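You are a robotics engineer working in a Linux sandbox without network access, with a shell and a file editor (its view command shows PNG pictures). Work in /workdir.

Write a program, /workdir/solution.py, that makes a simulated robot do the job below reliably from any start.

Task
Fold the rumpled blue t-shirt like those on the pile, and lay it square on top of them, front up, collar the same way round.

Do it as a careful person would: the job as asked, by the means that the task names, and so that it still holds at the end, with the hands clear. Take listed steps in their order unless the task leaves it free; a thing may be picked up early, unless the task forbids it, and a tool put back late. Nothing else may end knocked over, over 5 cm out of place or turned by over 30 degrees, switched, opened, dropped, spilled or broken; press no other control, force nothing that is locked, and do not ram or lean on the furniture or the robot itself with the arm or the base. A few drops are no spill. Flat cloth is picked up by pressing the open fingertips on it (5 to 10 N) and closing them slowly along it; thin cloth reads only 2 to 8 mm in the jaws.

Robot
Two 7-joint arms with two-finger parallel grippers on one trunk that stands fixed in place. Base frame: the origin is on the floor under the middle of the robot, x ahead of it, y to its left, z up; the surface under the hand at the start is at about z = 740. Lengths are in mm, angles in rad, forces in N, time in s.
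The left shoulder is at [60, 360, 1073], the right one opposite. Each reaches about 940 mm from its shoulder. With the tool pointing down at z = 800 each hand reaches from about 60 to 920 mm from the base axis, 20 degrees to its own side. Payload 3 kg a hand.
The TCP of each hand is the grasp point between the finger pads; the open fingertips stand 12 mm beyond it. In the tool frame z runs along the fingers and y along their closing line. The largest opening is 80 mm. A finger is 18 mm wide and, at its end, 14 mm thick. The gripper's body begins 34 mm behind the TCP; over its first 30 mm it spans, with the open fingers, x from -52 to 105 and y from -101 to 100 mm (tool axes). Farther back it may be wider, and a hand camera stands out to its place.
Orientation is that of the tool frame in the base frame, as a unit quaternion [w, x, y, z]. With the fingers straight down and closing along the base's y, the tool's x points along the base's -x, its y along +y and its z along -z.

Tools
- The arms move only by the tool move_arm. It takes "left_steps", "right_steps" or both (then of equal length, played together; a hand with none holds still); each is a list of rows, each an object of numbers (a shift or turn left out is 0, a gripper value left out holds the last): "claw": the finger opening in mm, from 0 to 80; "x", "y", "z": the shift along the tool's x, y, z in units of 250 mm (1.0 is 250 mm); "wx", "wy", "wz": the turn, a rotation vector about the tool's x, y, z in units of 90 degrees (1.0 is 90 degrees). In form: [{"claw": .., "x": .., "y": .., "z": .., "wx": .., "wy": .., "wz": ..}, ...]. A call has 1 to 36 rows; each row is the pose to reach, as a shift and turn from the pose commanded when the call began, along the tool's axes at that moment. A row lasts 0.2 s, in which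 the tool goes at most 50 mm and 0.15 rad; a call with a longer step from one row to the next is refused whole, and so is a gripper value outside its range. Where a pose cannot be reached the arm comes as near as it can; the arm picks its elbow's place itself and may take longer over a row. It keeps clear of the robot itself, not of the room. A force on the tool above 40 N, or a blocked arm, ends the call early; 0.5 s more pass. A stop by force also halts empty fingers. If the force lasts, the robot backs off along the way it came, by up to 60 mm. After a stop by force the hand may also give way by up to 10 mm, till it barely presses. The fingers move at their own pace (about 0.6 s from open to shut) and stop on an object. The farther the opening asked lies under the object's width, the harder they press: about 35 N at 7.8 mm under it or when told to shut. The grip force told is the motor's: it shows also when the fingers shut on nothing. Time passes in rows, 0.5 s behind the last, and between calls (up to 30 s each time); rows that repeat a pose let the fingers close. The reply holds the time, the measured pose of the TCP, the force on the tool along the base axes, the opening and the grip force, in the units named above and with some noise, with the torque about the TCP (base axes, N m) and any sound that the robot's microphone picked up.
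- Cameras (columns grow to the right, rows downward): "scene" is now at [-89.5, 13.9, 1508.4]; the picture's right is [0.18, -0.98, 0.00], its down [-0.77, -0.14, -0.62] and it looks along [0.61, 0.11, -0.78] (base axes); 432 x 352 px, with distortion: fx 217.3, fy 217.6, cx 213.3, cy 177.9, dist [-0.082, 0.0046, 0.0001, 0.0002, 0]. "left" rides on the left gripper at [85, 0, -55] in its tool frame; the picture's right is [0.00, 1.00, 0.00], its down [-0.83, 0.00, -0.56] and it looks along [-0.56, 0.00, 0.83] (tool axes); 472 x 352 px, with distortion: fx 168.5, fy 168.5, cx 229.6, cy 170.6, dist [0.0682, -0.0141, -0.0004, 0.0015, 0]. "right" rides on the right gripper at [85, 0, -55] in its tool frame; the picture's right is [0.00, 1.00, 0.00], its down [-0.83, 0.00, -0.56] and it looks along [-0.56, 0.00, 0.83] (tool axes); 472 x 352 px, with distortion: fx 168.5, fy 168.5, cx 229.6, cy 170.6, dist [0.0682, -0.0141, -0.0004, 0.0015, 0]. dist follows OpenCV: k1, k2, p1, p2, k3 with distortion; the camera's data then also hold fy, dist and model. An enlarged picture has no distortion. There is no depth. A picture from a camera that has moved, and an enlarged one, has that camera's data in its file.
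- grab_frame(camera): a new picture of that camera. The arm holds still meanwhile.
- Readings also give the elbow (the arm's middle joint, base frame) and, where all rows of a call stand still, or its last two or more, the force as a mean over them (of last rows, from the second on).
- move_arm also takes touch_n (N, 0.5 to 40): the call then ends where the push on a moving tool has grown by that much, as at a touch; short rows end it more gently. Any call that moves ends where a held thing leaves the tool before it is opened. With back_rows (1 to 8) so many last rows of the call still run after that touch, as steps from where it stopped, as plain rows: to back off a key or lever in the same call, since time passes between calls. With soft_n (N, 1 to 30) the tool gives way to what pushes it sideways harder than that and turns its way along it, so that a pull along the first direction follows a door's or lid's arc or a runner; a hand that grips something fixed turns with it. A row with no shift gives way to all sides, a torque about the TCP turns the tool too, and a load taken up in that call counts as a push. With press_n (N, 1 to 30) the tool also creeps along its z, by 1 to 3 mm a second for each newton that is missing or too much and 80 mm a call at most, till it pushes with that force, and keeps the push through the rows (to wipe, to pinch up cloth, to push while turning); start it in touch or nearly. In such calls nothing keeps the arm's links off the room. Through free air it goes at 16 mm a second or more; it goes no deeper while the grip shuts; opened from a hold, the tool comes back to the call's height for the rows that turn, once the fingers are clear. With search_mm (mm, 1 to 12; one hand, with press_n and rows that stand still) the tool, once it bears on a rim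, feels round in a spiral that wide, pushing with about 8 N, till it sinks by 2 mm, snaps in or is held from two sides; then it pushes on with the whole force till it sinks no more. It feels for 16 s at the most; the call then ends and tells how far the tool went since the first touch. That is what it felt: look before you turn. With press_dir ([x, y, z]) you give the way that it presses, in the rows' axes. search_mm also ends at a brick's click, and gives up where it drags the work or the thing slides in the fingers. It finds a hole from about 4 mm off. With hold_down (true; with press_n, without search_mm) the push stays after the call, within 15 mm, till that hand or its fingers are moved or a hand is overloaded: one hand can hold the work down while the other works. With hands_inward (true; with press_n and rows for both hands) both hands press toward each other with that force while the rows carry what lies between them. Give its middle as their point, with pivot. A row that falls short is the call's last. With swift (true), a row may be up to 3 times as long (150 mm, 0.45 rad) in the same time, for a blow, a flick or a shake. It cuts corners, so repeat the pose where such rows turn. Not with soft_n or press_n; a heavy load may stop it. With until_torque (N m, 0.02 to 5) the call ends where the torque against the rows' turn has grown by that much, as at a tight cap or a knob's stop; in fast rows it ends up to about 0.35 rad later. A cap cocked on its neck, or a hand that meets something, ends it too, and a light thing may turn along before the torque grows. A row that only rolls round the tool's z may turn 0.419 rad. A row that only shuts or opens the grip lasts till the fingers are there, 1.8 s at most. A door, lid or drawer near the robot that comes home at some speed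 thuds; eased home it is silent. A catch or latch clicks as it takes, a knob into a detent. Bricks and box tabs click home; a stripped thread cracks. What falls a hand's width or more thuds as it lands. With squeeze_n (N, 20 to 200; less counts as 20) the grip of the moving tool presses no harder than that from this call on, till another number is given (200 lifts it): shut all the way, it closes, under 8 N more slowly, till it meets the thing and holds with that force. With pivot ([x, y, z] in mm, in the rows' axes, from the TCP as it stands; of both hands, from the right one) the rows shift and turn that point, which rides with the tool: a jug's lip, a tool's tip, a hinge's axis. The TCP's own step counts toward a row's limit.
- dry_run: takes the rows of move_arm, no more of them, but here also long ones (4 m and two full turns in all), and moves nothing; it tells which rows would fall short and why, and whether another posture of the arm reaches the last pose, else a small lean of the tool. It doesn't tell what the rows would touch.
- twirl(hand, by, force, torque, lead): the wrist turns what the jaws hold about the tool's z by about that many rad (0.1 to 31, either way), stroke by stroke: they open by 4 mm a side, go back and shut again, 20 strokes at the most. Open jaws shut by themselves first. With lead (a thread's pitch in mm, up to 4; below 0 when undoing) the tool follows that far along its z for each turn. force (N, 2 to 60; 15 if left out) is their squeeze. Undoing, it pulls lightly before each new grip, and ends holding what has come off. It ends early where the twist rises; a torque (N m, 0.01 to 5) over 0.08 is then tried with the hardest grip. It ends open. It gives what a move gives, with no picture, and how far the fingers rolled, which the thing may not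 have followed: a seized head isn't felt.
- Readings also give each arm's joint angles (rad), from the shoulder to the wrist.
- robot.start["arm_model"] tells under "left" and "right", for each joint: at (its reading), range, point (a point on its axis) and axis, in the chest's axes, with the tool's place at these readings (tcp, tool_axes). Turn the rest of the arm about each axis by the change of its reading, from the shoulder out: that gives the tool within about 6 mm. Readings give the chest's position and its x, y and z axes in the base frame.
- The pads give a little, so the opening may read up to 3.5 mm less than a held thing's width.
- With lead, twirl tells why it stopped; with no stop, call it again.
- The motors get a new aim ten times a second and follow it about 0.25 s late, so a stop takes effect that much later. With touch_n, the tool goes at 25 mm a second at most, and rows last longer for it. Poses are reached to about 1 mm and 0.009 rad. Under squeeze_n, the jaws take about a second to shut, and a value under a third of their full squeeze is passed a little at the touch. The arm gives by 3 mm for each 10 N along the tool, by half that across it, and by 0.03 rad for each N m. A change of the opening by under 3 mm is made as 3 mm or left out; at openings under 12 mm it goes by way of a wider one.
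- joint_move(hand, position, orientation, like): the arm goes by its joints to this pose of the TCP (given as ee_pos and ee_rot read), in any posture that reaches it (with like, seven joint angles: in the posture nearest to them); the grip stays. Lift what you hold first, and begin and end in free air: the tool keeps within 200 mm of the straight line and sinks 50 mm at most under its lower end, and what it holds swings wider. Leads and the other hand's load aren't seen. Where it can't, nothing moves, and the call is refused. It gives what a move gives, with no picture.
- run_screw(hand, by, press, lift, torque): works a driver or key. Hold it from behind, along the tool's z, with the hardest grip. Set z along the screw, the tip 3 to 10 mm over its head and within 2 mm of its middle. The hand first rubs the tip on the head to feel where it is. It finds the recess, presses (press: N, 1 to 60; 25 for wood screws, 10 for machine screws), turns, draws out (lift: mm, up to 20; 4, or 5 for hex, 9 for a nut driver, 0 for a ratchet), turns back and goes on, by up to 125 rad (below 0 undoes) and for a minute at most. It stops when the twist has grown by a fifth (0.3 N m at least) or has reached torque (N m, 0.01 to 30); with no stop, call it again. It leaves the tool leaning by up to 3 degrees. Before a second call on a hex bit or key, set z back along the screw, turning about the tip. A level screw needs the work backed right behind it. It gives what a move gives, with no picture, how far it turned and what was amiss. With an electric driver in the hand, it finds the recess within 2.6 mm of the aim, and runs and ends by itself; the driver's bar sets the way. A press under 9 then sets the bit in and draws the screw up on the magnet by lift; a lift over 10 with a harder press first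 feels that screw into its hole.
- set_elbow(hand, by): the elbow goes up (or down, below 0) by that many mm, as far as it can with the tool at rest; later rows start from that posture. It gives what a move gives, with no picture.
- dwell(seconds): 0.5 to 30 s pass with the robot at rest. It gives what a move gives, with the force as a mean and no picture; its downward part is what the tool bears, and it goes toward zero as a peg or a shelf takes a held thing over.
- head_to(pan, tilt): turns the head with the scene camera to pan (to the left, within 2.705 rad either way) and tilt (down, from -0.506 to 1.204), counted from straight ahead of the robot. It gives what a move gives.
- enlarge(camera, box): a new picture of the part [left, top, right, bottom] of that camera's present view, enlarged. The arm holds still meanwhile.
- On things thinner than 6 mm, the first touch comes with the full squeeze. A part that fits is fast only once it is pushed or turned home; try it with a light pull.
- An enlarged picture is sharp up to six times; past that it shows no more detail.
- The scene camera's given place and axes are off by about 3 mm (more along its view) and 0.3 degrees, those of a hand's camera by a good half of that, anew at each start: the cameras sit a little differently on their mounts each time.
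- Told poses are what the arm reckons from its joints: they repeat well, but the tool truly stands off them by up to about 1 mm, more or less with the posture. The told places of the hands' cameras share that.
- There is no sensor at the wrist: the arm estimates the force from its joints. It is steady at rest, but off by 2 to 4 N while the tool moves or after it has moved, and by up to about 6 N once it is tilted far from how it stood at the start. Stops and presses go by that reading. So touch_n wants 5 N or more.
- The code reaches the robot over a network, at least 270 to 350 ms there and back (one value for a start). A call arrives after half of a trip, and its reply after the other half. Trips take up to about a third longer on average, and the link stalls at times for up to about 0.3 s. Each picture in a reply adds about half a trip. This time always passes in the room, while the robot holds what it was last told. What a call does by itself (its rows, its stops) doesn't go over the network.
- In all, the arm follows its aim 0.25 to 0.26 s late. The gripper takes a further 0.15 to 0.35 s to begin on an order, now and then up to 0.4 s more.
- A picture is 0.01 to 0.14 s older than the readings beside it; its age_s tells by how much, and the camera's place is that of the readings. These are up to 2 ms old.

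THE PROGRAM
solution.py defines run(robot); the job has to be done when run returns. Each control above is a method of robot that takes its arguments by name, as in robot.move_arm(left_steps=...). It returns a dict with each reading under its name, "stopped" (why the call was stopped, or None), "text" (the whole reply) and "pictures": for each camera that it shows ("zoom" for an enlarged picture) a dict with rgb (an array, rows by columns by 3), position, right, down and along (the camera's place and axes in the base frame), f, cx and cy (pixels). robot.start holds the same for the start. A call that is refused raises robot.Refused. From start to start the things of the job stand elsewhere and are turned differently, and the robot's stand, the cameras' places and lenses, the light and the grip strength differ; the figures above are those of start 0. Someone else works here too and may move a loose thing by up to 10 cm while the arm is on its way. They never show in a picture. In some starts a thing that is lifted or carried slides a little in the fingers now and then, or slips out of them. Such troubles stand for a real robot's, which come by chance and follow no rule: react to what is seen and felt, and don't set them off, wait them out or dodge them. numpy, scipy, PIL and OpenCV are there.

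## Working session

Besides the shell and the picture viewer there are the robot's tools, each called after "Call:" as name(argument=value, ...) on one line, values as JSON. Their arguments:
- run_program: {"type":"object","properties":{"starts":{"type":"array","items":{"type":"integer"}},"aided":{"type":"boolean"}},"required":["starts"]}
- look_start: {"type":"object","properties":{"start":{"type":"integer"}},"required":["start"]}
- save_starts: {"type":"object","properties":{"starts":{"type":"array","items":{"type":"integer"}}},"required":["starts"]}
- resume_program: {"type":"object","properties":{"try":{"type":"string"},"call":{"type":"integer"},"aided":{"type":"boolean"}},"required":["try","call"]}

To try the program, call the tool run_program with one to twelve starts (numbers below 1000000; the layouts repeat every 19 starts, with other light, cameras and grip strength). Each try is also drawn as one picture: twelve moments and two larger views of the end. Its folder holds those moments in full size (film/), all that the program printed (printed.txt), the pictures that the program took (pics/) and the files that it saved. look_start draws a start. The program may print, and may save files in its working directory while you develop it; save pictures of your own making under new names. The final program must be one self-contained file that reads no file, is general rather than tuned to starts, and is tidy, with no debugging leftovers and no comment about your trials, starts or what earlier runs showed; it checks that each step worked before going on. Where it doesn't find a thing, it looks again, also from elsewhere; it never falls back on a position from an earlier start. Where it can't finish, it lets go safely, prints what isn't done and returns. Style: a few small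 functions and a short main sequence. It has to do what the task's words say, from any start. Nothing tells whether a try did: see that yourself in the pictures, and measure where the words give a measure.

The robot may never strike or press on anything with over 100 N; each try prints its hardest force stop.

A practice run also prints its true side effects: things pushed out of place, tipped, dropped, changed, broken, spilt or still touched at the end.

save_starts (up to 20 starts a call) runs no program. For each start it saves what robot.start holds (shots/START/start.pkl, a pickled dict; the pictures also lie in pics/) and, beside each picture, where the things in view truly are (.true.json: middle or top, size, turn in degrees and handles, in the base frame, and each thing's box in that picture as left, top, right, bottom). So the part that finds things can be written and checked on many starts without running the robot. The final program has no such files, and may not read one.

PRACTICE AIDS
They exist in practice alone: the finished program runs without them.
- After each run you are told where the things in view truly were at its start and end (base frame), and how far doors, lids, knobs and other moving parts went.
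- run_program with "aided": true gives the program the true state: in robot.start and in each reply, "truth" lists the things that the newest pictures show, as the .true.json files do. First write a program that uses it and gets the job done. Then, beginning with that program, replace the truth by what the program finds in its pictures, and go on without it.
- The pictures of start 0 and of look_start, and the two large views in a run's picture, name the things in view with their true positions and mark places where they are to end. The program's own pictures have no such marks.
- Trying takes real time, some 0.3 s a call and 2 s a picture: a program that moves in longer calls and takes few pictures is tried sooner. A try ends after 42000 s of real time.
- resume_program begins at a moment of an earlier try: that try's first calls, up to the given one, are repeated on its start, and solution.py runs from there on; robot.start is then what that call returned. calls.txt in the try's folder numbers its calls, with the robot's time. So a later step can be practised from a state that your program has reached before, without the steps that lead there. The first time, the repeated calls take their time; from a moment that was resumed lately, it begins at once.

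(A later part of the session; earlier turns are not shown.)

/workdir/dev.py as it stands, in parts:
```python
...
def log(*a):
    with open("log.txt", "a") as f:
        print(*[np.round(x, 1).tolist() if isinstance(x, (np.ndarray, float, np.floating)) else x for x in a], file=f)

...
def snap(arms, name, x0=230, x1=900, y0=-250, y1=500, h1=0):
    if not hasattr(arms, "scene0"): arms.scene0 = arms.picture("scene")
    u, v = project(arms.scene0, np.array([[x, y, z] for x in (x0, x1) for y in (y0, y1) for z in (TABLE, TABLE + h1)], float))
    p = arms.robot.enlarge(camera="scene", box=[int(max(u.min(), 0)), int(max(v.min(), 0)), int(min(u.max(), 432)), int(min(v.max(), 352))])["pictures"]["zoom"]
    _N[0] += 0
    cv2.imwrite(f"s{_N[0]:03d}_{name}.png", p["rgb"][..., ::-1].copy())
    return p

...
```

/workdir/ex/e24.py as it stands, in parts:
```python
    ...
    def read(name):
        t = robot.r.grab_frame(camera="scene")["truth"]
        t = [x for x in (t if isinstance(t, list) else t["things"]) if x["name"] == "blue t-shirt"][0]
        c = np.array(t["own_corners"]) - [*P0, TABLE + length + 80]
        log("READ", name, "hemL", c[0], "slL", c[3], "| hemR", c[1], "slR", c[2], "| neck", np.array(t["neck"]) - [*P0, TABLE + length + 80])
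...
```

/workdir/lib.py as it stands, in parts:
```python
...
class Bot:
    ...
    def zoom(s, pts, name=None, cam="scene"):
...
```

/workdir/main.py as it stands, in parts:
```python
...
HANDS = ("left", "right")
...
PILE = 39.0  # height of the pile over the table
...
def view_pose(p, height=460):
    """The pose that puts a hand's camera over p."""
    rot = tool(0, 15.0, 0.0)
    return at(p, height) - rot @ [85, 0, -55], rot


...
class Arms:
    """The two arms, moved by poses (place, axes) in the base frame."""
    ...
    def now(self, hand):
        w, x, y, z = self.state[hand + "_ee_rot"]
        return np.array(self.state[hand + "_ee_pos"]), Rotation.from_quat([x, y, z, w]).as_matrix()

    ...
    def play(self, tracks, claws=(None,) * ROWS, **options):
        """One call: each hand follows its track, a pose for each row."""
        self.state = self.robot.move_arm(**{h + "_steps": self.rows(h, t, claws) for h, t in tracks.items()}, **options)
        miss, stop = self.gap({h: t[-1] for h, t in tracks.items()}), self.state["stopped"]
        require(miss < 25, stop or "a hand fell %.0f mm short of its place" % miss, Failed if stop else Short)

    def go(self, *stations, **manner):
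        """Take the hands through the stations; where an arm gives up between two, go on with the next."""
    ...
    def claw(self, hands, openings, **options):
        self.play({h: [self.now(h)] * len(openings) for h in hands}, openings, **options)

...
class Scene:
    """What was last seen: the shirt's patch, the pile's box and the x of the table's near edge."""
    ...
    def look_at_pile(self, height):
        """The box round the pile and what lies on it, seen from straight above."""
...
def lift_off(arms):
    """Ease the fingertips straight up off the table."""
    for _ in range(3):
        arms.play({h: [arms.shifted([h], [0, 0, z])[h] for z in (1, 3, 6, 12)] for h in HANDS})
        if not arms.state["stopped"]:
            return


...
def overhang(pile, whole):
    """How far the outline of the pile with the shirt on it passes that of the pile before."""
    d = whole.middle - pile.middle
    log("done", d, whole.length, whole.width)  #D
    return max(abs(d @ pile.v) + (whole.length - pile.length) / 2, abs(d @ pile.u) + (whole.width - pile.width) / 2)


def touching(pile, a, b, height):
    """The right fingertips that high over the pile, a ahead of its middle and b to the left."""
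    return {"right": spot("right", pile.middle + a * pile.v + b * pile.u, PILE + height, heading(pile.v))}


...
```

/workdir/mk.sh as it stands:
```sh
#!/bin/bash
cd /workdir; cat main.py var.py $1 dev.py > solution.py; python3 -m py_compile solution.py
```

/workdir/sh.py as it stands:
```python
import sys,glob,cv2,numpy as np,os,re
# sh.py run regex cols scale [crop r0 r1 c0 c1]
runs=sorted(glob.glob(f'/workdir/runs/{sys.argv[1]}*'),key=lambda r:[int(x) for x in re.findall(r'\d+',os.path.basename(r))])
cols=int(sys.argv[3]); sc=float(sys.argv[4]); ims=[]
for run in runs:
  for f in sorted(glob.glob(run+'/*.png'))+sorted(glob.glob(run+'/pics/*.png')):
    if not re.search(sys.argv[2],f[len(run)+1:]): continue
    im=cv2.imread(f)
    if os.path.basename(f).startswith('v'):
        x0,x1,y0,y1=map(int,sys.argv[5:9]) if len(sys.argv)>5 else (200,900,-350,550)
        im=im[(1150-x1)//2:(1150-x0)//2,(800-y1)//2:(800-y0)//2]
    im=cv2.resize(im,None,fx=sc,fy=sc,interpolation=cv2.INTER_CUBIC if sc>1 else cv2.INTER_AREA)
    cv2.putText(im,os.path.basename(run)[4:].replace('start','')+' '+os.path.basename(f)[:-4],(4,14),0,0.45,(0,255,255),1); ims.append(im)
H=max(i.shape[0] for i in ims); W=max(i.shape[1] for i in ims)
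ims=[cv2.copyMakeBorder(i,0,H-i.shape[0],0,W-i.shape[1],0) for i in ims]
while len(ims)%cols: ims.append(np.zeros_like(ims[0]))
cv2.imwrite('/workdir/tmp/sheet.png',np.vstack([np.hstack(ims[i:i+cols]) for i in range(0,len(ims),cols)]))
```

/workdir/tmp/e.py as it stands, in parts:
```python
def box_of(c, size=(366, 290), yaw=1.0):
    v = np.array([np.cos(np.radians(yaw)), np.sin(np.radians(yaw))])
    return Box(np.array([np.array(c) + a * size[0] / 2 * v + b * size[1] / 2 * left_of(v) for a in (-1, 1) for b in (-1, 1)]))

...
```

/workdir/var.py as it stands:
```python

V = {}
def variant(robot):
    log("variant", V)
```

View /workdir/tmp/a.png

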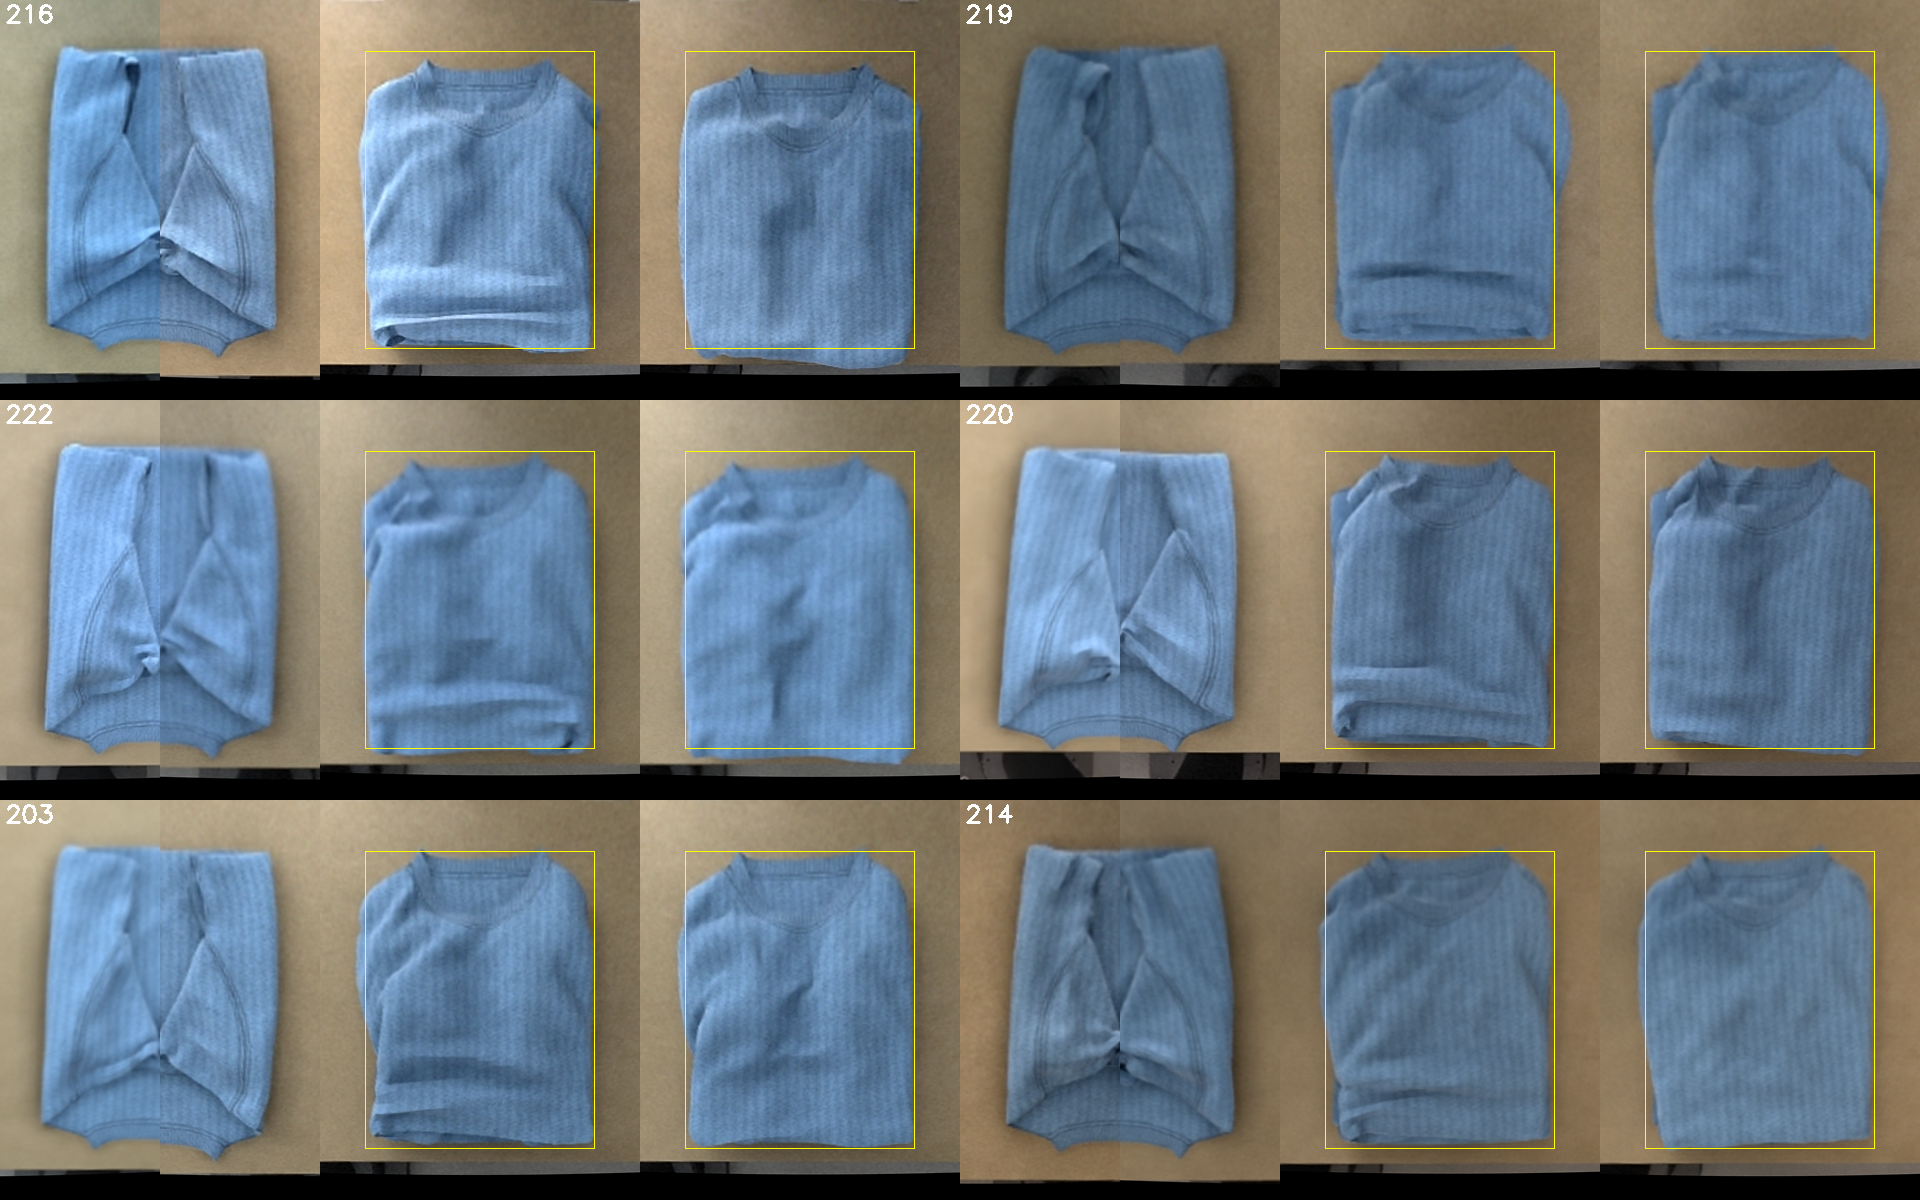

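View /workdir/tmp/b.png

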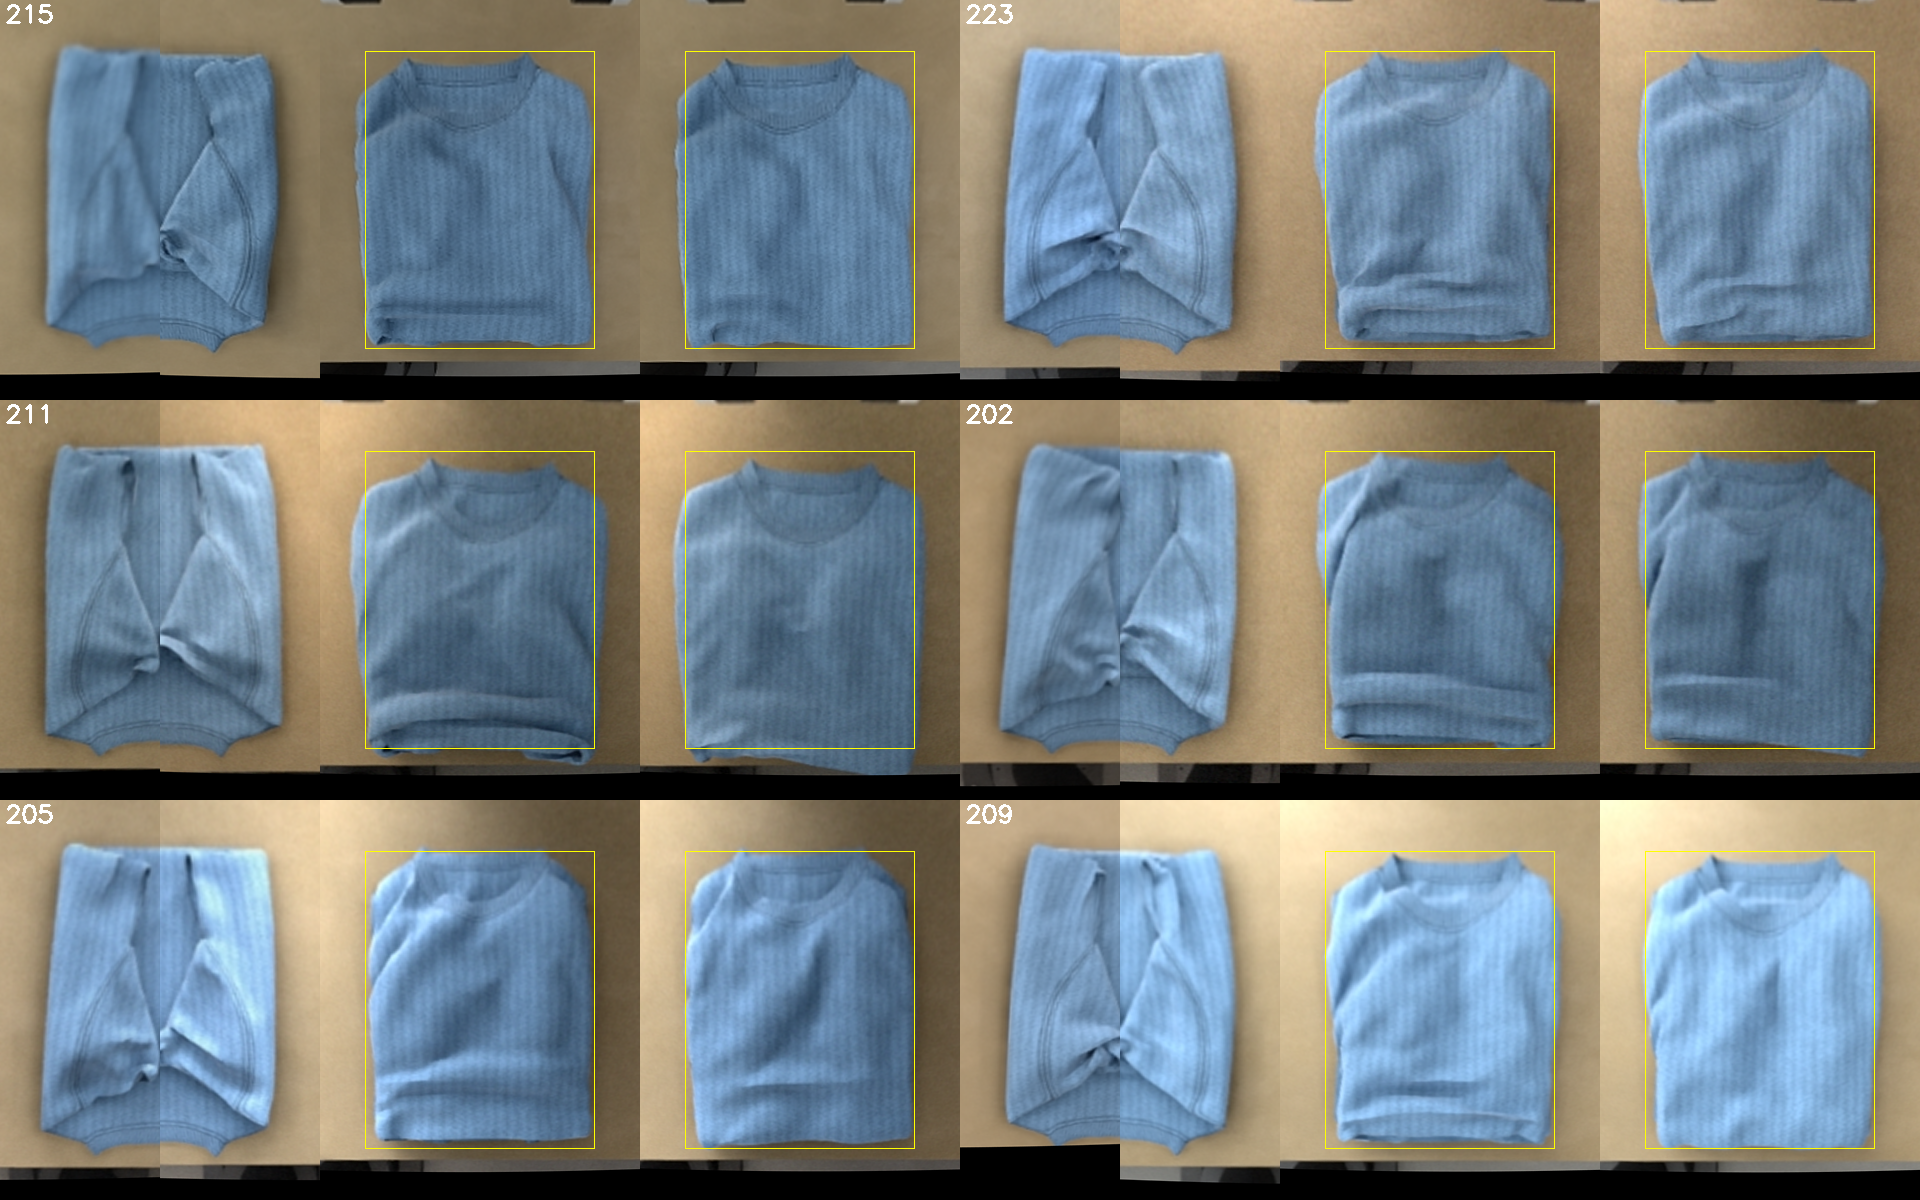

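```bash
cd /workdir && for s in 211 216 205; do grep -A12 "^length" runs/075_start$s/log.txt | grep -v truth | cut -c1-130; sed -n 60,78p runs/075_start$s/calls.txt | tr '\n' ';'; echo; done; grep -h "^pile" runs/075_start2{11,16,05}/log.txt
```

```text
length 339.2 skew 3.1 slant 0 far [176.1, -2.0]
#67 move_arm t=141.6/2179 l[746,191,1100] F-1.2 o7.6 q[-0.1,0.3,0.3,1.8,0.2,0.7,-1.4] r[748,-14,1100] F0.1 o7.6 q[0.2,0.5,0.3,1.4,
#68 move_arm t=144.9/2277 l[574,192,1180] F-1.2 o7.6 q[-0.1,-0.3,0.4,2.2,0.4,0.8,-1.5] r[576,-15,1180] F-0.8 o7.6 q[0.2,-0.0,0.4,2
#69 move_arm t=150.6/2445 l[733,-278,1162] F-3.1 o7.6 q[0.6,1.0,0.2,0.8,-0.5,0.1,-0.4] r[738,-488,1171] F-0.5 o7.6 q[-0.2,0.2,-0.0
#72 move_arm t=157.1/2659 l[436,-281,815] F1.4 o7.9 q[0.7,0.9,0.4,1.6,-0.3,0.5,-0.4] r[442,-488,812] F2.2 o7.6 q[-0.3,0.2,0.0,2.6,
#73 move_arm t=158.7/2723 l[436,-281,814] F1.6 o23.8 q[0.7,0.9,0.4,1.6,-0.3,0.5,-0.4] r[442,-488,812] F0.4 o23.8 q[-0.3,0.2,0.0,2.
#74 move_arm t=161.6/2815 l[401,-283,841] F-0.4 o43.9 q[0.7,0.8,0.4,1.7,-0.3,0.5,-0.3] r[405,-489,840] F-0.3 o43.6 q[-0.4,0.0,-0.0
#75 move_arm t=162.8/2826 l[409,-282,866] F-2.0 o43.9 q[0.6,0.8,0.6,1.6,-0.2,0.7,-0.5] r[412,-489,866] F0.0 o43.6 q[-0.4,0.0,-0.0,
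#76 move_arm t=164.8/2827 l[409,-282,866] F-3.2 o0.0 q[0.6,0.8,0.6,1.6,-0.2,0.7,-0.5] r[413,-489,866] F-0.1 o0.0 q[-0.4,0.0,-0.0,2
#77 move_arm t=167.1/2829 l[567,-277,1090] F-1.4 o50.4 q[0.6,0.8,0.5,1.0,-0.2,1.1,-0.6] r[572,-485,1092] F-0.4 o50.4 q[-0.3,-0.0,0
#78 move_arm t=171.3/2831 l[520,249,1125] F-0.3 o50.4 q[0.0,-0.1,0.2,2.0,0.1,1.5,0.2] r[633,-383,1124] F1.1 o50.4 q[-0.1,0.2,0.1,1
60 118.8 s grab_frame;61 122.8 s move_arm;62 123.1 s grab_frame;63 123.7 s grab_frame;64 126.0 s move_arm;65 135.1 s move_arm;66 136.7 s move_arm;67 141.6 s move_arm;68 144.9 s move_arm;69 150.6 s move_arm;70 151.1 s grab_frame;71 151.6 s enlarge;72 157.1 s move_arm;73 158.7 s move_arm;74 161.6 s move_arm;75 162.8 s move_arm;76 164.8 s move_arm;77 167.1 s move_arm;78 171.3 s move_arm;
length 333.2 skew 2.7 slant 0 far [176.0, -4.7]
#67 move_arm t=149.5/2447 l[744,182,1093] F-0.5 o6.6 q[0.0,0.3,0.2,1.8,0.2,0.7,-1.5] r[748,-15,1093] F0.7 o7.0 q[0.4,0.5,0.0,1.4,-
#68 move_arm t=152.9/2544 l[575,182,1173] F-1.5 o6.6 q[0.0,-0.3,0.2,2.2,0.3,0.8,-1.5] r[577,-16,1173] F-0.3 o7.0 q[0.5,-0.0,0.1,2.
#69 move_arm t=158.6/2704 l[636,-336,1159] F-2.2 o6.6 q[0.7,0.9,0.3,0.9,-0.4,0.5,-0.5] r[638,-537,1164] F-0.3 o7.0 q[0.2,-0.0,-0.6
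#72 move_arm t=165.1/2903 l[343,-336,812] F0.9 o6.8 q[0.9,0.9,0.4,1.5,-0.3,0.5,-0.2] r[341,-532,813] F1.3 o7.1 q[0.1,0.1,-0.6,2.8,
#73 move_arm t=166.8/2961 l[342,-335,812] F-0.5 o23.8 q[0.9,0.9,0.4,1.5,-0.3,0.5,-0.2] r[340,-532,813] F0.1 o24.1 q[0.1,0.1,-0.6,2
#74 move_arm t=169.7/3038 l[304,-334,841] F-1.0 o43.9 q[0.9,0.8,0.4,1.6,-0.3,0.5,-0.2] r[304,-535,840] F0.9 o44.0 q[-0.1,-0.1,-0.6
#75 move_arm t=171.1/3051 l[312,-335,865] F-0.8 o43.9 q[0.7,0.8,0.5,1.6,-0.2,0.7,-0.4] r[312,-532,865] F0.0 o44.0 q[-0.2,-0.2,-0.5
#76 move_arm t=173.0/3052 l[312,-335,865] F-0.8 o0.0 q[0.7,0.8,0.5,1.6,-0.2,0.7,-0.4] r[312,-532,865] F0.1 o0.0 q[-0.2,-0.2,-0.5,2
#77 move_arm t=175.3/3054 l[469,-334,1091] F-1.4 o49.6 q[0.7,0.8,0.5,1.0,-0.2,1.1,-0.5] r[471,-532,1092] F-0.4 o50.5 q[-0.0,-0.3,-
#78 move_arm t=179.8/3056 l[518,249,1123] F-1.5 o49.6 q[0.1,-0.1,0.1,2.0,0.1,1.5,0.2] r[533,-434,1125] F0.2 o50.5 q[-0.1,-0.1,-0.1
60 126.1 s grab_frame;61 130.1 s move_arm;62 130.5 s grab_frame;63 131.2 s grab_frame;64 133.4 s move_arm;65 142.5 s move_arm;66 144.2 s move_arm;67 149.5 s move_arm;68 152.9 s move_arm;69 158.6 s move_arm;70 158.9 s grab_frame;71 159.6 s enlarge;72 165.1 s move_arm;73 166.8 s move_arm;74 169.7 s move_arm;75 171.1 s move_arm;76 173.0 s move_arm;77 175.3 s move_arm;78 179.8 s move_arm;
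length 338.3 skew 3.8 slant 0 far [176.1, -2.6]
#67 move_arm t=150.1/2440 l[748,156,1099] F1.4 o5.9 q[0.2,0.3,0.1,1.7,0.2,0.7,-1.5] r[743,-39,1100] F-0.2 o7.6 q[0.2,0.4,0.2,1.5,-
#68 move_arm t=153.3/2541 l[578,155,1179] F-1.4 o5.9 q[0.2,-0.2,0.2,2.2,0.3,0.8,-1.4] r[575,-39,1179] F-1.6 o7.6 q[0.3,-0.1,0.3,2.
#69 move_arm t=158.8/2705 l[686,-334,1161] F1.7 o5.9 q[0.8,1.1,0.1,0.7,-0.4,0.1,-0.4] r[694,-534,1168] F0.8 o7.6 q[-0.1,0.1,-0.2,1
#72 move_arm t=165.3/2899 l[394,-339,814] F1.5 o5.8 q[0.9,0.9,0.3,1.4,-0.1,0.6,-0.4] r[396,-535,814] F0.6 o7.7 q[-0.2,0.1,-0.2,2.7
#73 move_arm t=166.9/2950 l[394,-340,813] F0.7 o23.8 q[0.9,1.0,0.3,1.4,-0.1,0.6,-0.4] r[395,-534,813] F-0.4 o23.8 q[-0.2,0.2,-0.2,
#74 move_arm t=169.8/3015 l[357,-339,841] F0.3 o43.7 q[0.9,0.8,0.3,1.5,-0.1,0.6,-0.4] r[360,-535,841] F-0.4 o43.7 q[-0.3,-0.0,-0.3
#75 move_arm t=171.3/3016 l[365,-340,866] F1.9 o43.7 q[0.8,0.9,0.4,1.4,-0.0,0.7,-0.5] r[369,-535,866] F-1.0 o43.7 q[-0.3,-0.0,-0.2
#76 move_arm t=172.9/3018 l[364,-340,866] F2.0 o0.0 q[0.8,0.9,0.4,1.4,-0.0,0.7,-0.5] r[369,-535,866] F-1.1 o0.0 q[-0.3,-0.0,-0.2,2
#77 move_arm t=175.9/3019 l[522,-335,1091] F1.2 o50.0 q[0.8,0.8,0.3,1.0,-0.1,1.0,-0.5] r[527,-532,1091] F0.0 o50.6 q[-0.2,-0.1,-0.
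#78 move_arm t=179.7/3022 l[517,251,1126] F0.5 o50.0 q[0.3,-0.1,-0.0,2.0,0.1,1.5,0.2] r[588,-435,1124] F0.6 o50.6 q[-0.1,0.1,-0.0,
60 127.1 s grab_frame;61 131.2 s move_arm;62 131.5 s grab_frame;63 132.1 s grab_frame;64 134.3 s move_arm;65 143.3 s move_arm;66 145.0 s move_arm;67 150.1 s move_arm;68 153.3 s move_arm;69 158.8 s move_arm;70 159.2 s grab_frame;71 159.7 s enlarge;72 165.3 s move_arm;73 166.9 s move_arm;74 169.8 s move_arm;75 171.3 s move_arm;76 172.9 s move_arm;77 175.9 s move_arm;78 179.7 s move_arm;
pile [565.1, -383.2] 1.0 359.4 283.5
pile [466.0, -434.0] 0.0 360.0 284.0
pile [520.4, -434.8] 1.0 356.9 282.8
```

```bash
cd /workdir && grep -B5 "^length" runs/075_start211/log.txt runs/060_start2/log.txt | grep "#" | cut -c1-330; cat > ex/e76.py <<'EOF'

def run(robot):
    arms = Arms(robot); scene = Scene(arms)
    arms.state = robot.dwell(seconds=0.5)
    pile = scene.pile = box_of((565.1, -383.2), (359, 284)); v = pile.v
    tips = {h: arms.now(h)[0] + 12 * arms.now(h)[1][:, 2] for h in HANDS}
    half = np.linalg.norm(tips["left"] - tips["right"]) / 2
    held = partial(packet_held, half); near = (tips["left"] + tips["right"])[:2] / 2
    Z = lambda n: zoom(arms, n, (60, 60, 400, 320))
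    low = lambda x, z=21: held(near - x * v, PILE + z, v, 0, (0, 0))
    Z("down")
    arms.claw(HANDS, [24] * 2); Z("open")
    arms.go(low(6), low(30), claw=44, step=12); Z("half")
    arms.go(low(60), claw=44, step=12); Z("wiped")
    arms.go(low(48, 32), low(36, 50), step=12)
    arms.go(held(near - 30 * v, PILE + 75, v, -10)); Z("risen")
    arms.go(held(near + 50 * v, PILE + 150, v), held(near + 130 * v, 340, v), claw=50)
    arms.go({"left": view_pose(np.array([450, 250])), "right": view_pose(pile.middle)})
    P = lambda n: snap(arms, n, pile.middle[0] - 230, pile.middle[0] + 30, pile.middle[1] - 180, pile.middle[1] + 180, 60)
    P("laid")
    for b in (0, 88, -88):
        over, *stroke = [touching(pile, a, b, z) for a, z in ((-135, 62), (-141, 24), (-178, 15), (-180, 15), (-180, 62))]
        arms.go(over, over, claw=33)
        arms.go(*stroke, step=15)
        arms.go({"right": view_pose(pile.middle)}); P("stroke")
EOF
cat ex/base62.py ex/e76.py > tmp/e.py; ./mk.sh tmp/e.py
```

```text
runs/075_start211/log.txt-#64 move_arm t=126.0/1654 l[746,188,761] F-0.6 o62.3 q[-0.0,1.0,0.2,1.4,0.1,0.8,-1.5] r[748,-13,762] F0.6 o62.3 q[0.2,1.2,0.4,1.1,0.0,0.9,-1.2]
runs/075_start211/log.txt-#65 move_arm t=135.1/1947 l[723,186,759] F8.8 o8.6 q[-0.0,1.0,0.3,1.3,0.1,1.1,-1.5] r[723,-10,760] F9.5 o7.9 q[0.2,1.3,0.4,0.9,0.0,1.2,-1.2]
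runs/075_start211/log.txt-#66 move_arm t=136.7/2009 l[720,186,766] F2.6 o7.9 q[-0.0,1.0,0.3,1.3,0.1,1.1,-1.5] r[721,-10,765] F1.2 o7.6 q[0.2,1.2,0.4,0.9,0.0,1.2,-1.2]
runs/060_start2/log.txt-#62 move_arm t=122.5/1293 l[747,205,761] F1.7 o61.6 q[-0.0,1.0,0.3,1.4,0.1,0.8,-1.5] r[748,0,762] F2.9 o62.4 q[0.2,1.2,0.3,1.0,0.1,0.9,-1.3]
runs/060_start2/log.txt-#63 move_arm t=126.9/1393 l[723,203,762] F9.6 o7.3 q[-0.0,1.0,0.3,1.3,0.1,1.1,-1.5] r[724,2,760] F7.5 o6.8 q[0.3,1.3,0.3,0.8,0.1,1.2,-1.2]
runs/060_start2/log.txt-#64 move_arm t=128.7/1439 l[722,204,768] F1.5 o6.5 q[-0.0,1.0,0.3,1.3,0.1,1.1,-1.5] r[722,2,767] F1.8 o6.5 q[0.2,1.3,0.3,0.9,0.1,1.2,-1.2]
```

Call:
resume_program(try="075_start211", call=72, aided=true)

```text
start 211: the program ran to its end; ended at 205 s after 32 calls; force stops 0; side effects: none; picture: runs/076_start211/film.png
truly, at the start (base frame, mm): blue t-shirt middle [676.0, 109.0, 751.0], its own corners (two of the hem, then the upper outer ends) [[416.0, 324.0, 742.0], [448.0, -116.0, 741.0], [830.0, -140.0, 763.0], [806.0, 350.0, 741.0]], the middle of its top edge [835.0, 105.0, 742.0], 56% lying open; folded blue t-shirt middle [574.0, -384.0, 769.0], turned -89.0 degrees; folded blue t-shirt middle [591.0, -379.0, 749.0], turned -91.0 degrees
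truly, at the end (base frame, mm): blue t-shirt middle [541.0, -383.0, 793.0], its own corners (two of the hem, then the upper outer ends) [[591.0, -320.0, 797.0], [615.0, -454.0, 796.0], [592.0, -443.0, 780.0], [597.0, -348.0, 784.0]], the middle of its top edge [741.0, -397.0, 781.0], 32% lying open; folded blue t-shirt middle [574.0, -384.0, 769.0], turned -89.0 degrees; folded blue t-shirt middle [591.0, -379.0, 749.0], turned -91.0 degrees
```

```bash
cd /workdir && cat runs/076*/log.txt | grep "truth" | sed -E 's/.*(centre: [^]]*\]).*(neck: [^]]*\]).*/\1 \2/' | uniq | cut -c1-60; python3 sh.py '076' '^[s]0' 4 1.0; cp tmp/sheet.png tmp/a.png; python3 sh.py '076' '^[z]0' 2 0.9; python3 -c "
import cv2,numpy as np
a,b=cv2.imread('tmp/sheet.png'),cv2.imread('tmp/a.png'); b=cv2.resize(b,(a.shape[1],b.shape[0]*a.shape[1]//b.shape[1])); cv2.imwrite('tmp/sheet.png',np.vstack([a,b]))"
```

```text
centre: [547, -382, 795] neck: [742, -397, 781]
centre: [545, -382, 794] neck: [742, -397, 781]
centre: [543, -383, 793] neck: [742, -397, 781]
centre: [543, -383, 794] neck: [742, -397, 781]
centre: [542, -382, 793] neck: [742, -397, 781]
centre: [541, -383, 793] neck: [741, -397, 781]
```

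View /workdir/tmp/sheet.png

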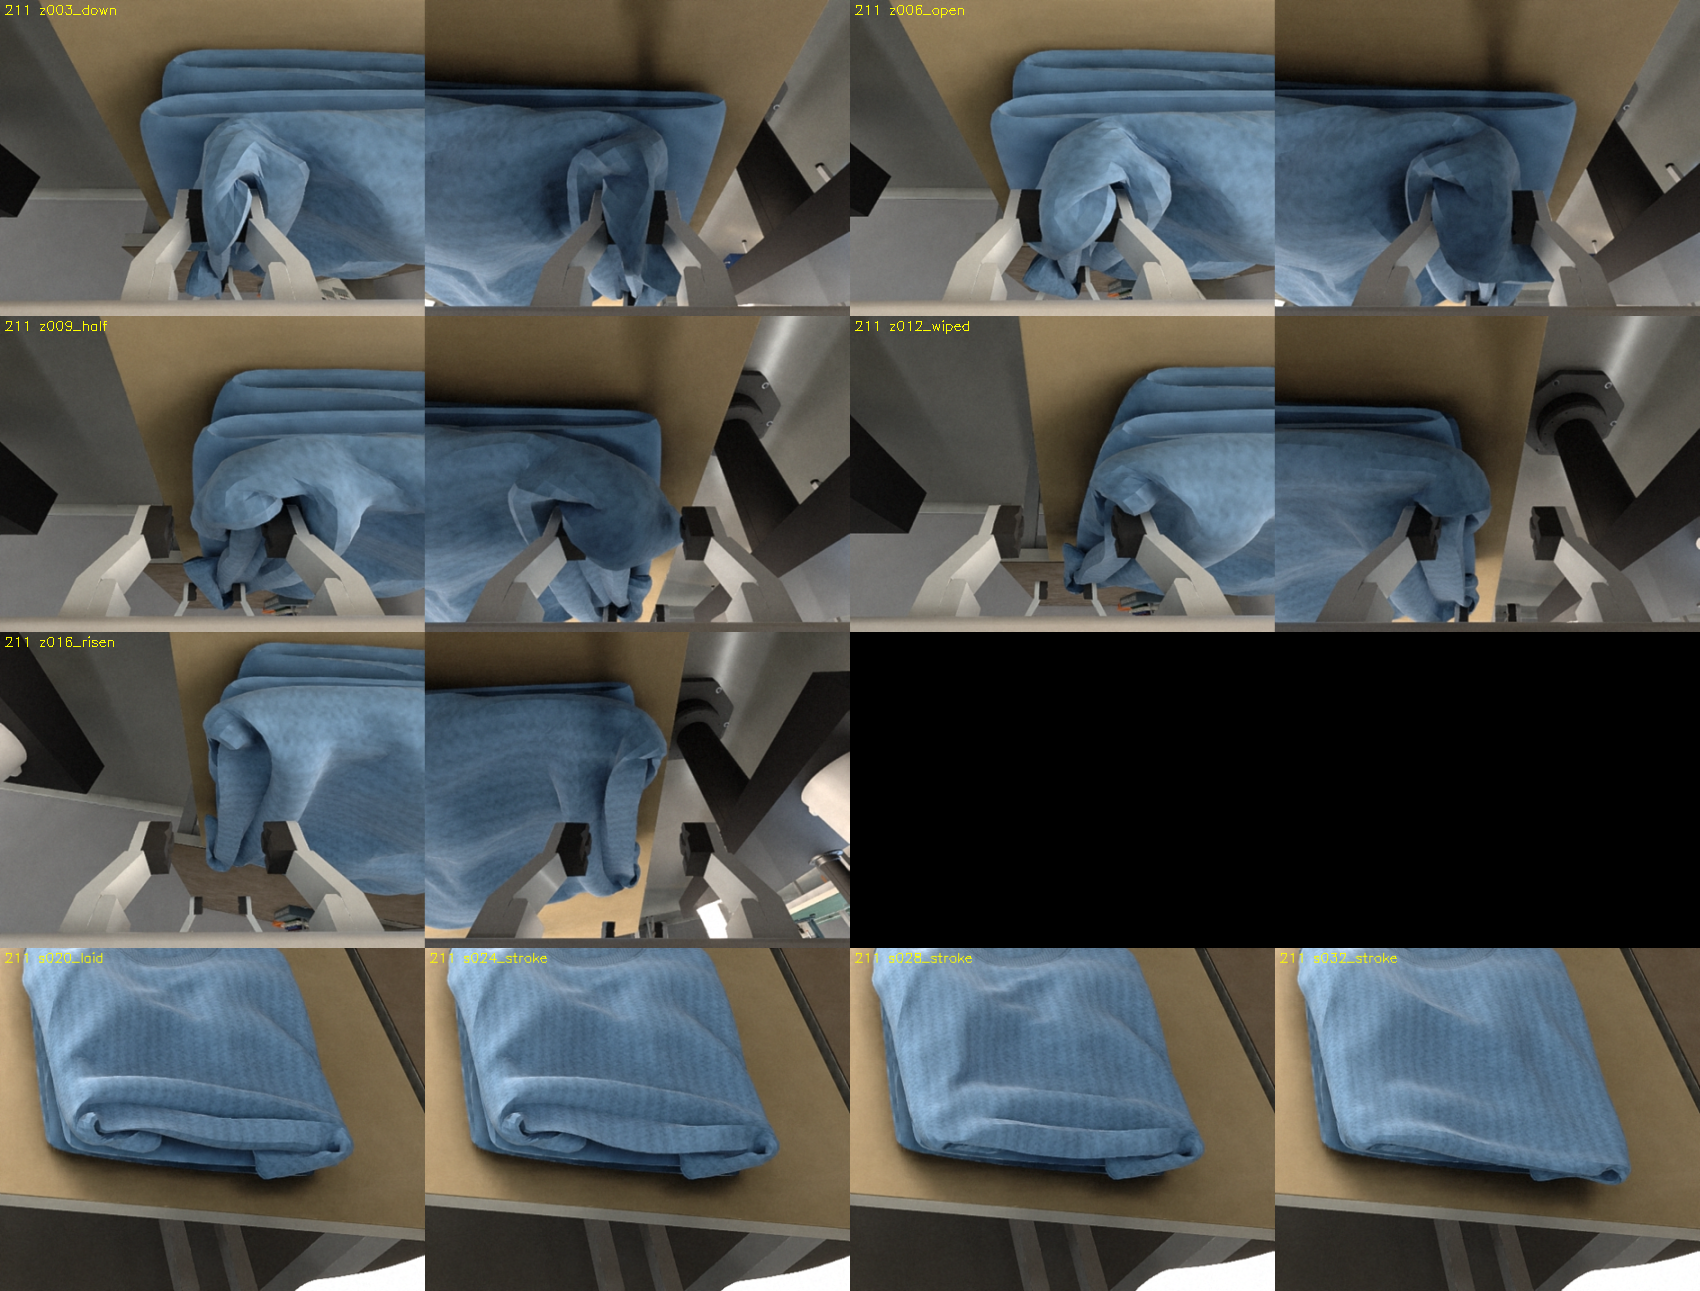

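```bash
cd /workdir && tail -12 runs/075_start211/calls.txt | tr '\n' ';'; sed -n 78,90p runs/075_start211/calls.txt | tr '\n' ';'; cat > ex/e77.py <<'EOF'

def pull(arms, pile, by, a0=140):
    arms.go(*[touching(pile, a0, 0, z) for z in (90, 30, 8)], claw=36, step=30)
    arms.play({"right": [touching(pile, a0 + by * k, 0, 8)["right"] for k in [0] * 4 + list(np.linspace(0, 1, 9))]}, press_n=6)
    lift_off(arms)
    arms.go(touching(pile, a0 + by, 0, 90))

def run(robot):
    arms = Arms(robot); scene = Scene(arms)
    arms.state = robot.dwell(seconds=0.5)
    pile = scene.pile = box_of((565.1, -383.2), (359, 284)); v = pile.v
    def P(n):
        overhang(pile, scene.look_at_pile(45))
        snap(arms, n, pile.middle[0] - 220, pile.middle[0] + 220, pile.middle[1] - 180, pile.middle[1] + 180, 60)
    P("before")
    pull(arms, pile, 15); P("p15")
    pull(arms, pile, 15, 150); P("p30")
EOF
cat ex/base62.py ex/e77.py > tmp/e.py; ./mk.sh tmp/e.py
```

```text
105 246.0 s grab_frame;106 246.6 s enlarge;107 248.4 s move_arm;108 248.8 s enlarge;109 251.0 s move_arm;110 251.4 s enlarge;111 254.3 s move_arm;112 254.6 s enlarge;113 256.8 s move_arm;114 257.2 s enlarge;115 259.8 s move_arm;116 260.8 s move_arm;78 171.3 s move_arm;79 172.6 s move_arm;80 172.9 s grab_frame;81 175.8 s move_arm;82 179.0 s move_arm;83 180.6 s move_arm;84 183.8 s move_arm;85 185.9 s move_arm;86 188.9 s move_arm;87 191.2 s move_arm;88 194.3 s move_arm;89 196.8 s move_arm;90 199.8 s move_arm;
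```

Call:
resume_program(try="076_start211", call=104, aided=true)

```text
start 211: the program ran to its end; ended at 237 s after 19 calls; force stops 0; side effects: none; picture: runs/077_start211/film.png
truly, at the start (base frame, mm): blue t-shirt middle [676.0, 109.0, 751.0], its own corners (two of the hem, then the upper outer ends) [[416.0, 324.0, 742.0], [448.0, -116.0, 741.0], [830.0, -140.0, 763.0], [806.0, 350.0, 741.0]], the middle of its top edge [835.0, 105.0, 742.0], 56% lying open; folded blue t-shirt middle [574.0, -384.0, 769.0], turned -89.0 degrees; folded blue t-shirt middle [591.0, -379.0, 749.0], turned -91.0 degrees
truly, at the end (base frame, mm): blue t-shirt middle [543.0, -383.0, 793.0], its own corners (two of the hem, then the upper outer ends) [[593.0, -321.0, 794.0], [616.0, -453.0, 796.0], [592.0, -443.0, 780.0], [597.0, -350.0, 782.0]], the middle of its top edge [750.0, -398.0, 781.0], 31% lying open; folded blue t-shirt middle [574.0, -384.0, 769.0], turned -89.0 degrees; folded blue t-shirt middle [591.0, -379.0, 749.0], turned -91.0 degrees
```

```bash
cd /workdir && cat runs/077*/log.txt | sed -E 's/.*(centre: [^]]*\]).*(neck: [^]]*\]).*/\1 \2/; s/ q\[[^]]*\]//g; s/ l\[.* r\[/ r[/' | uniq | cut -c1-100; python3 sh.py '077' '^[sv]0' 6 0.8 330 800 -600 -170
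```

```text
#1 dwell t=206.6/351 r[634,-384,1124] F1.3 o32.8
#2 move_arm t=207.8/352 r[614,-383,1126] F0.2 o32.8
centre: [541, -383, 793] neck: [741, -397, 781]
done [-14.3, 3.3] 393.9 320.1
#6 move_arm t=213.0/360 r[704,-381,798] F1.2 o35.6
#7 move_arm t=216.6/406 r[720,-380,793] F10.0 o35.6
#8 move_arm t=218.2/427 r[720,-380,804] F-0.6 o35.6
#9 move_arm t=219.6/429 r[720,-381,880] F-0.2 o35.6
#10 move_arm t=221.9/431 r[613,-382,1126] F1.7 o35.6
centre: [542, -383, 793] neck: [747, -398, 781]
done [-11.1, 3.3] 393.7 319.7
#13 move_arm t=226.6/437 r[716,-380,798] F1.3 o35.6
#14 move_arm t=230.1/476 r[730,-380,793] F7.0 o35.6
#15 move_arm t=231.9/503 r[730,-380,803] F1.3 o35.6
#16 move_arm t=233.2/508 r[730,-380,880] F1.6 o35.6
#17 move_arm t=235.7/509 r[612,-383,1126] F1.5 o35.6
centre: [543, -383, 793] neck: [750, -398, 781]
done [-10.4, 4.6] 397.3 320.2
```

View /workdir/tmp/sheet.png

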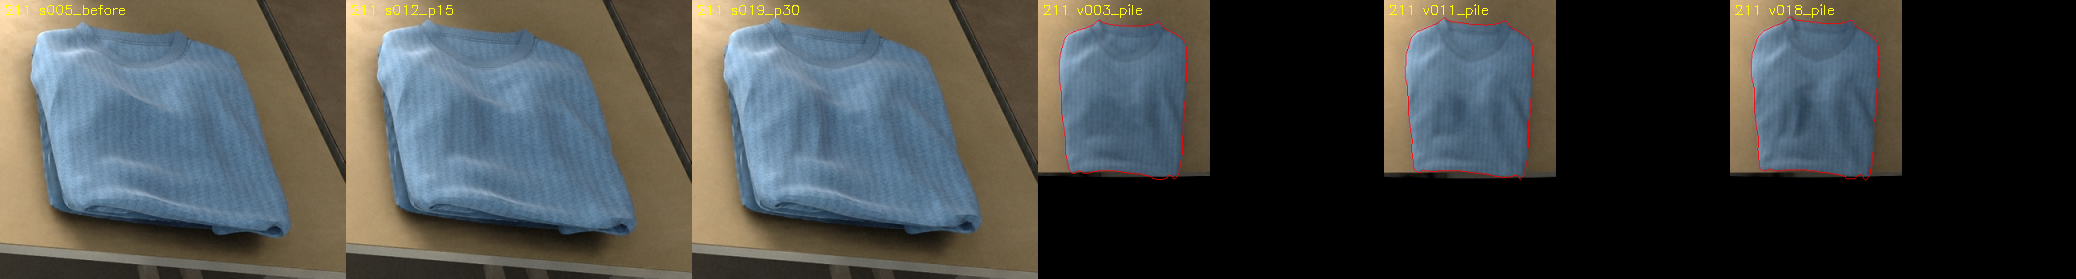

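```bash
cd /workdir && cat > tmp/land2.py <<'EOF'
import sys,glob,re,numpy as np
PC={5:(474,-434),7:(474,-434),16:(474,-434),18:(474,-434),8:(474,-384),10:(574,-384),12:(474,-484),1:(474,-334),14:(474,-334),0:(524,-384),9:(474,-384),6:(474,-384),13:(524,-484),2:(574,-384),3:(474,-484),11:(474,-484),17:(474,-484),4:(474,-434),15:(524,-434)}
rows=[]
for run in sys.argv[1:]:
  for r in sorted(glob.glob(f'/workdir/runs/{run}*'),key=lambda r:int(r.split('start')[1])):
    s=int(r.split('start')[1]); c=np.array(PC[s%19])
    L=open(r+'/log.txt').read().split('\n')
    try: i=[k for k,l in enumerate(L) if l.startswith('length') and 'far' in l][-1]
    except IndexError: continue
    length=float(L[i].split()[1])
    pre=[l for l in L[:i] if l.startswith('#')]; post=[l for l in L[i:] if l.startswith('#')]
    P=lambda l:[np.array(eval(x)) for x in re.findall(r' [lr](\[[^]]*\])',l)]
    O=lambda l:[float(x) for x in re.findall(r' o([\d.]+)',l)]
    T=lambda l:float(re.search(r't=([\d.]+)',l).group(1))
    N=[]
    for l in L[i:]:
        if 'truth' in l and 'neck' in l:
            n=eval(re.search(r'neck: (\[[^]]*\])',l).group(1))
            if not N or n!=N[-1]: N.append(n)
    n0=[eval(re.search(r'neck: (\[[^]]*\])',l).group(1)) for l in L[:i] if 'truth' in l and 'neck' in l][-1]
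    hov=[n for n in N if n[2]>785][-1]; low=[n for n in N if n[2]<=785]
    down=np.mean(P(post[3]),0); hv=np.mean(P(post[2]),0); pin=np.mean(P(pre[-3]),0); shut=np.mean(P(pre[-2]),0)
    land=low[0][0]-c[0]
    truelen=pin[0]-31-n0[0]
    print(r.split('/')[-1],'len',round(length),'true',round(truelen),'o',O(pre[-2]),O(post[2]),'zshut',shut[2],'dx',shut[0]-pin[0],'t',round(T(pre[-2])-T(pre[-3]),1),'hang',hv[2]-hov[2],'down',down[0]-c[0],'land',land,'reach',low[0][0]-down[0],'res',round(low[0][0]-down[0]-truelen))
    rows.append([truelen-length,sum(O(post[2])),shut[2],hv[2]-hov[2]-truelen,low[0][0]-down[0]-truelen,down[0]-c[0],length,land])
R=np.array(rows); print(R.mean(0).round(1),R.std(0).round(1)); print(np.corrcoef(R.T)[[4,7]].round(2))
EOF
python3 tmp/land2.py 075;  python3 tmp/land2.py 055 060 | tail -3
```

```text
075_start202 len 335 true 322 o [8.5, 7.6] [7.4, 6.9] zshut 759.5 dx -23.5 t 9.1 hang 357.0 down -131.5 land 179 reach 310.5 res -12
075_start203 len 335 true 327 o [8.1, 8.1] [6.7, 7.5] zshut 760.5 dx -23.5 t 9.1 hang 359.5 down -132.5 land 184 reach 316.5 res -10
075_start205 len 338 true 327 o [6.5, 7.9] [5.9, 7.6] zshut 760.5 dx -23.5 t 9.0 hang 356.5 down -129.0 land 188 reach 317.0 res -10
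075_start209 len 329 true 320 o [7.4, 8.3] [6.6, 7.8] zshut 759.5 dx -23.5 t 9.0 hang 351.5 down -130.5 land 174 reach 304.5 res -15
075_start211 len 339 true 325 o [8.6, 7.9] [7.6, 7.6] zshut 759.5 dx -24.0 t 9.1 hang 355.5 down -135.0 land 168 reach 303.0 res -22
075_start214 len 335 true 322 o [8.3, 8.1] [6.5, 7.0] zshut 758.5 dx -23.0 t 9.1 hang 357.5 down -131.0 land 180 reach 311.0 res -11
075_start215 len 325 true 316 o [7.7, 7.4] [6.7, 7.0] zshut 759.0 dx -24.0 t 4.4 hang 349.5 down -132.0 land 174 reach 306.0 res -10
075_start216 len 333 true 320 o [8.2, 7.1] [6.6, 7.0] zshut 759.5 dx -23.5 t 9.1 hang 353.5 down -132.0 land 168 reach 300.0 res -20
075_start219 len 336 true 324 o [8.5, 7.5] [7.3, 7.2] zshut 759.0 dx -23.0 t 9.1 hang 357.5 down -128.5 land 187 reach 315.5 res -8
075_start220 len 330 true 314 o [8.3, 8.8] [6.5, 8.0] zshut 759.0 dx -23.0 t 9.0 hang 350.5 down -130.5 land 174 reach 304.5 res -10
075_start222 len 340 true 328 o [8.1, 8.1] [6.8, 7.3] zshut 760.5 dx -24.0 t 4.5 hang 355.5 down -133.5 land 171 reach 304.5 res -23
075_start223 len 325 true 316 o [7.2, 8.6] [6.0, 7.7] zshut 759.0 dx -23.0 t 9.1 hang 349.5 down -131.0 land 179 reach 310.0 res -6
[ -11.6   14.1  759.5   32.7  -13.2 -131.4  333.3  177.2] [2.3 0.5 0.6 2.3 5.3 1.7 4.8 6.5]
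[[ 0.41 -0.33 -0.37  0.54  1.    0.71 -0.53  0.75]
 [ 0.39 -0.27  0.12  0.09  0.75  0.72  0.1   1.  ]]
055_start114 len 330 true 326 o [7.4, 7.4] [6.8, 6.8] zshut 761.5 dx -23.5 t 9.1 hang 364.0 down -132.0 land 186 reach 318.0 res -8
055_start117 len 338 true 327 o [7.6, 7.6] [6.4, 6.7] zshut 760.0 dx -23.5 t 4.3 hang 357.0 down -135.5 land 172 reach 307.5 res -20
055_start123 len 332 true 328 o [7.5, 8.1] [6.1, 7.2] zshut 760.0 dx -24.0 t 4.5 hang 364.0 down -132.0 land 190 reach 322.0 res -6Traceback (most recent call last):
  File "/workdir/tmp/land2.py", line 21, in <module>
    hov=[n for n in N if n[2]>785][-1]; low=[n for n in N if n[2]<=785]
        ~~~~~~~~~~~~~~~~~~~~~~~~~~^^^^
IndexError: list index out of range
```

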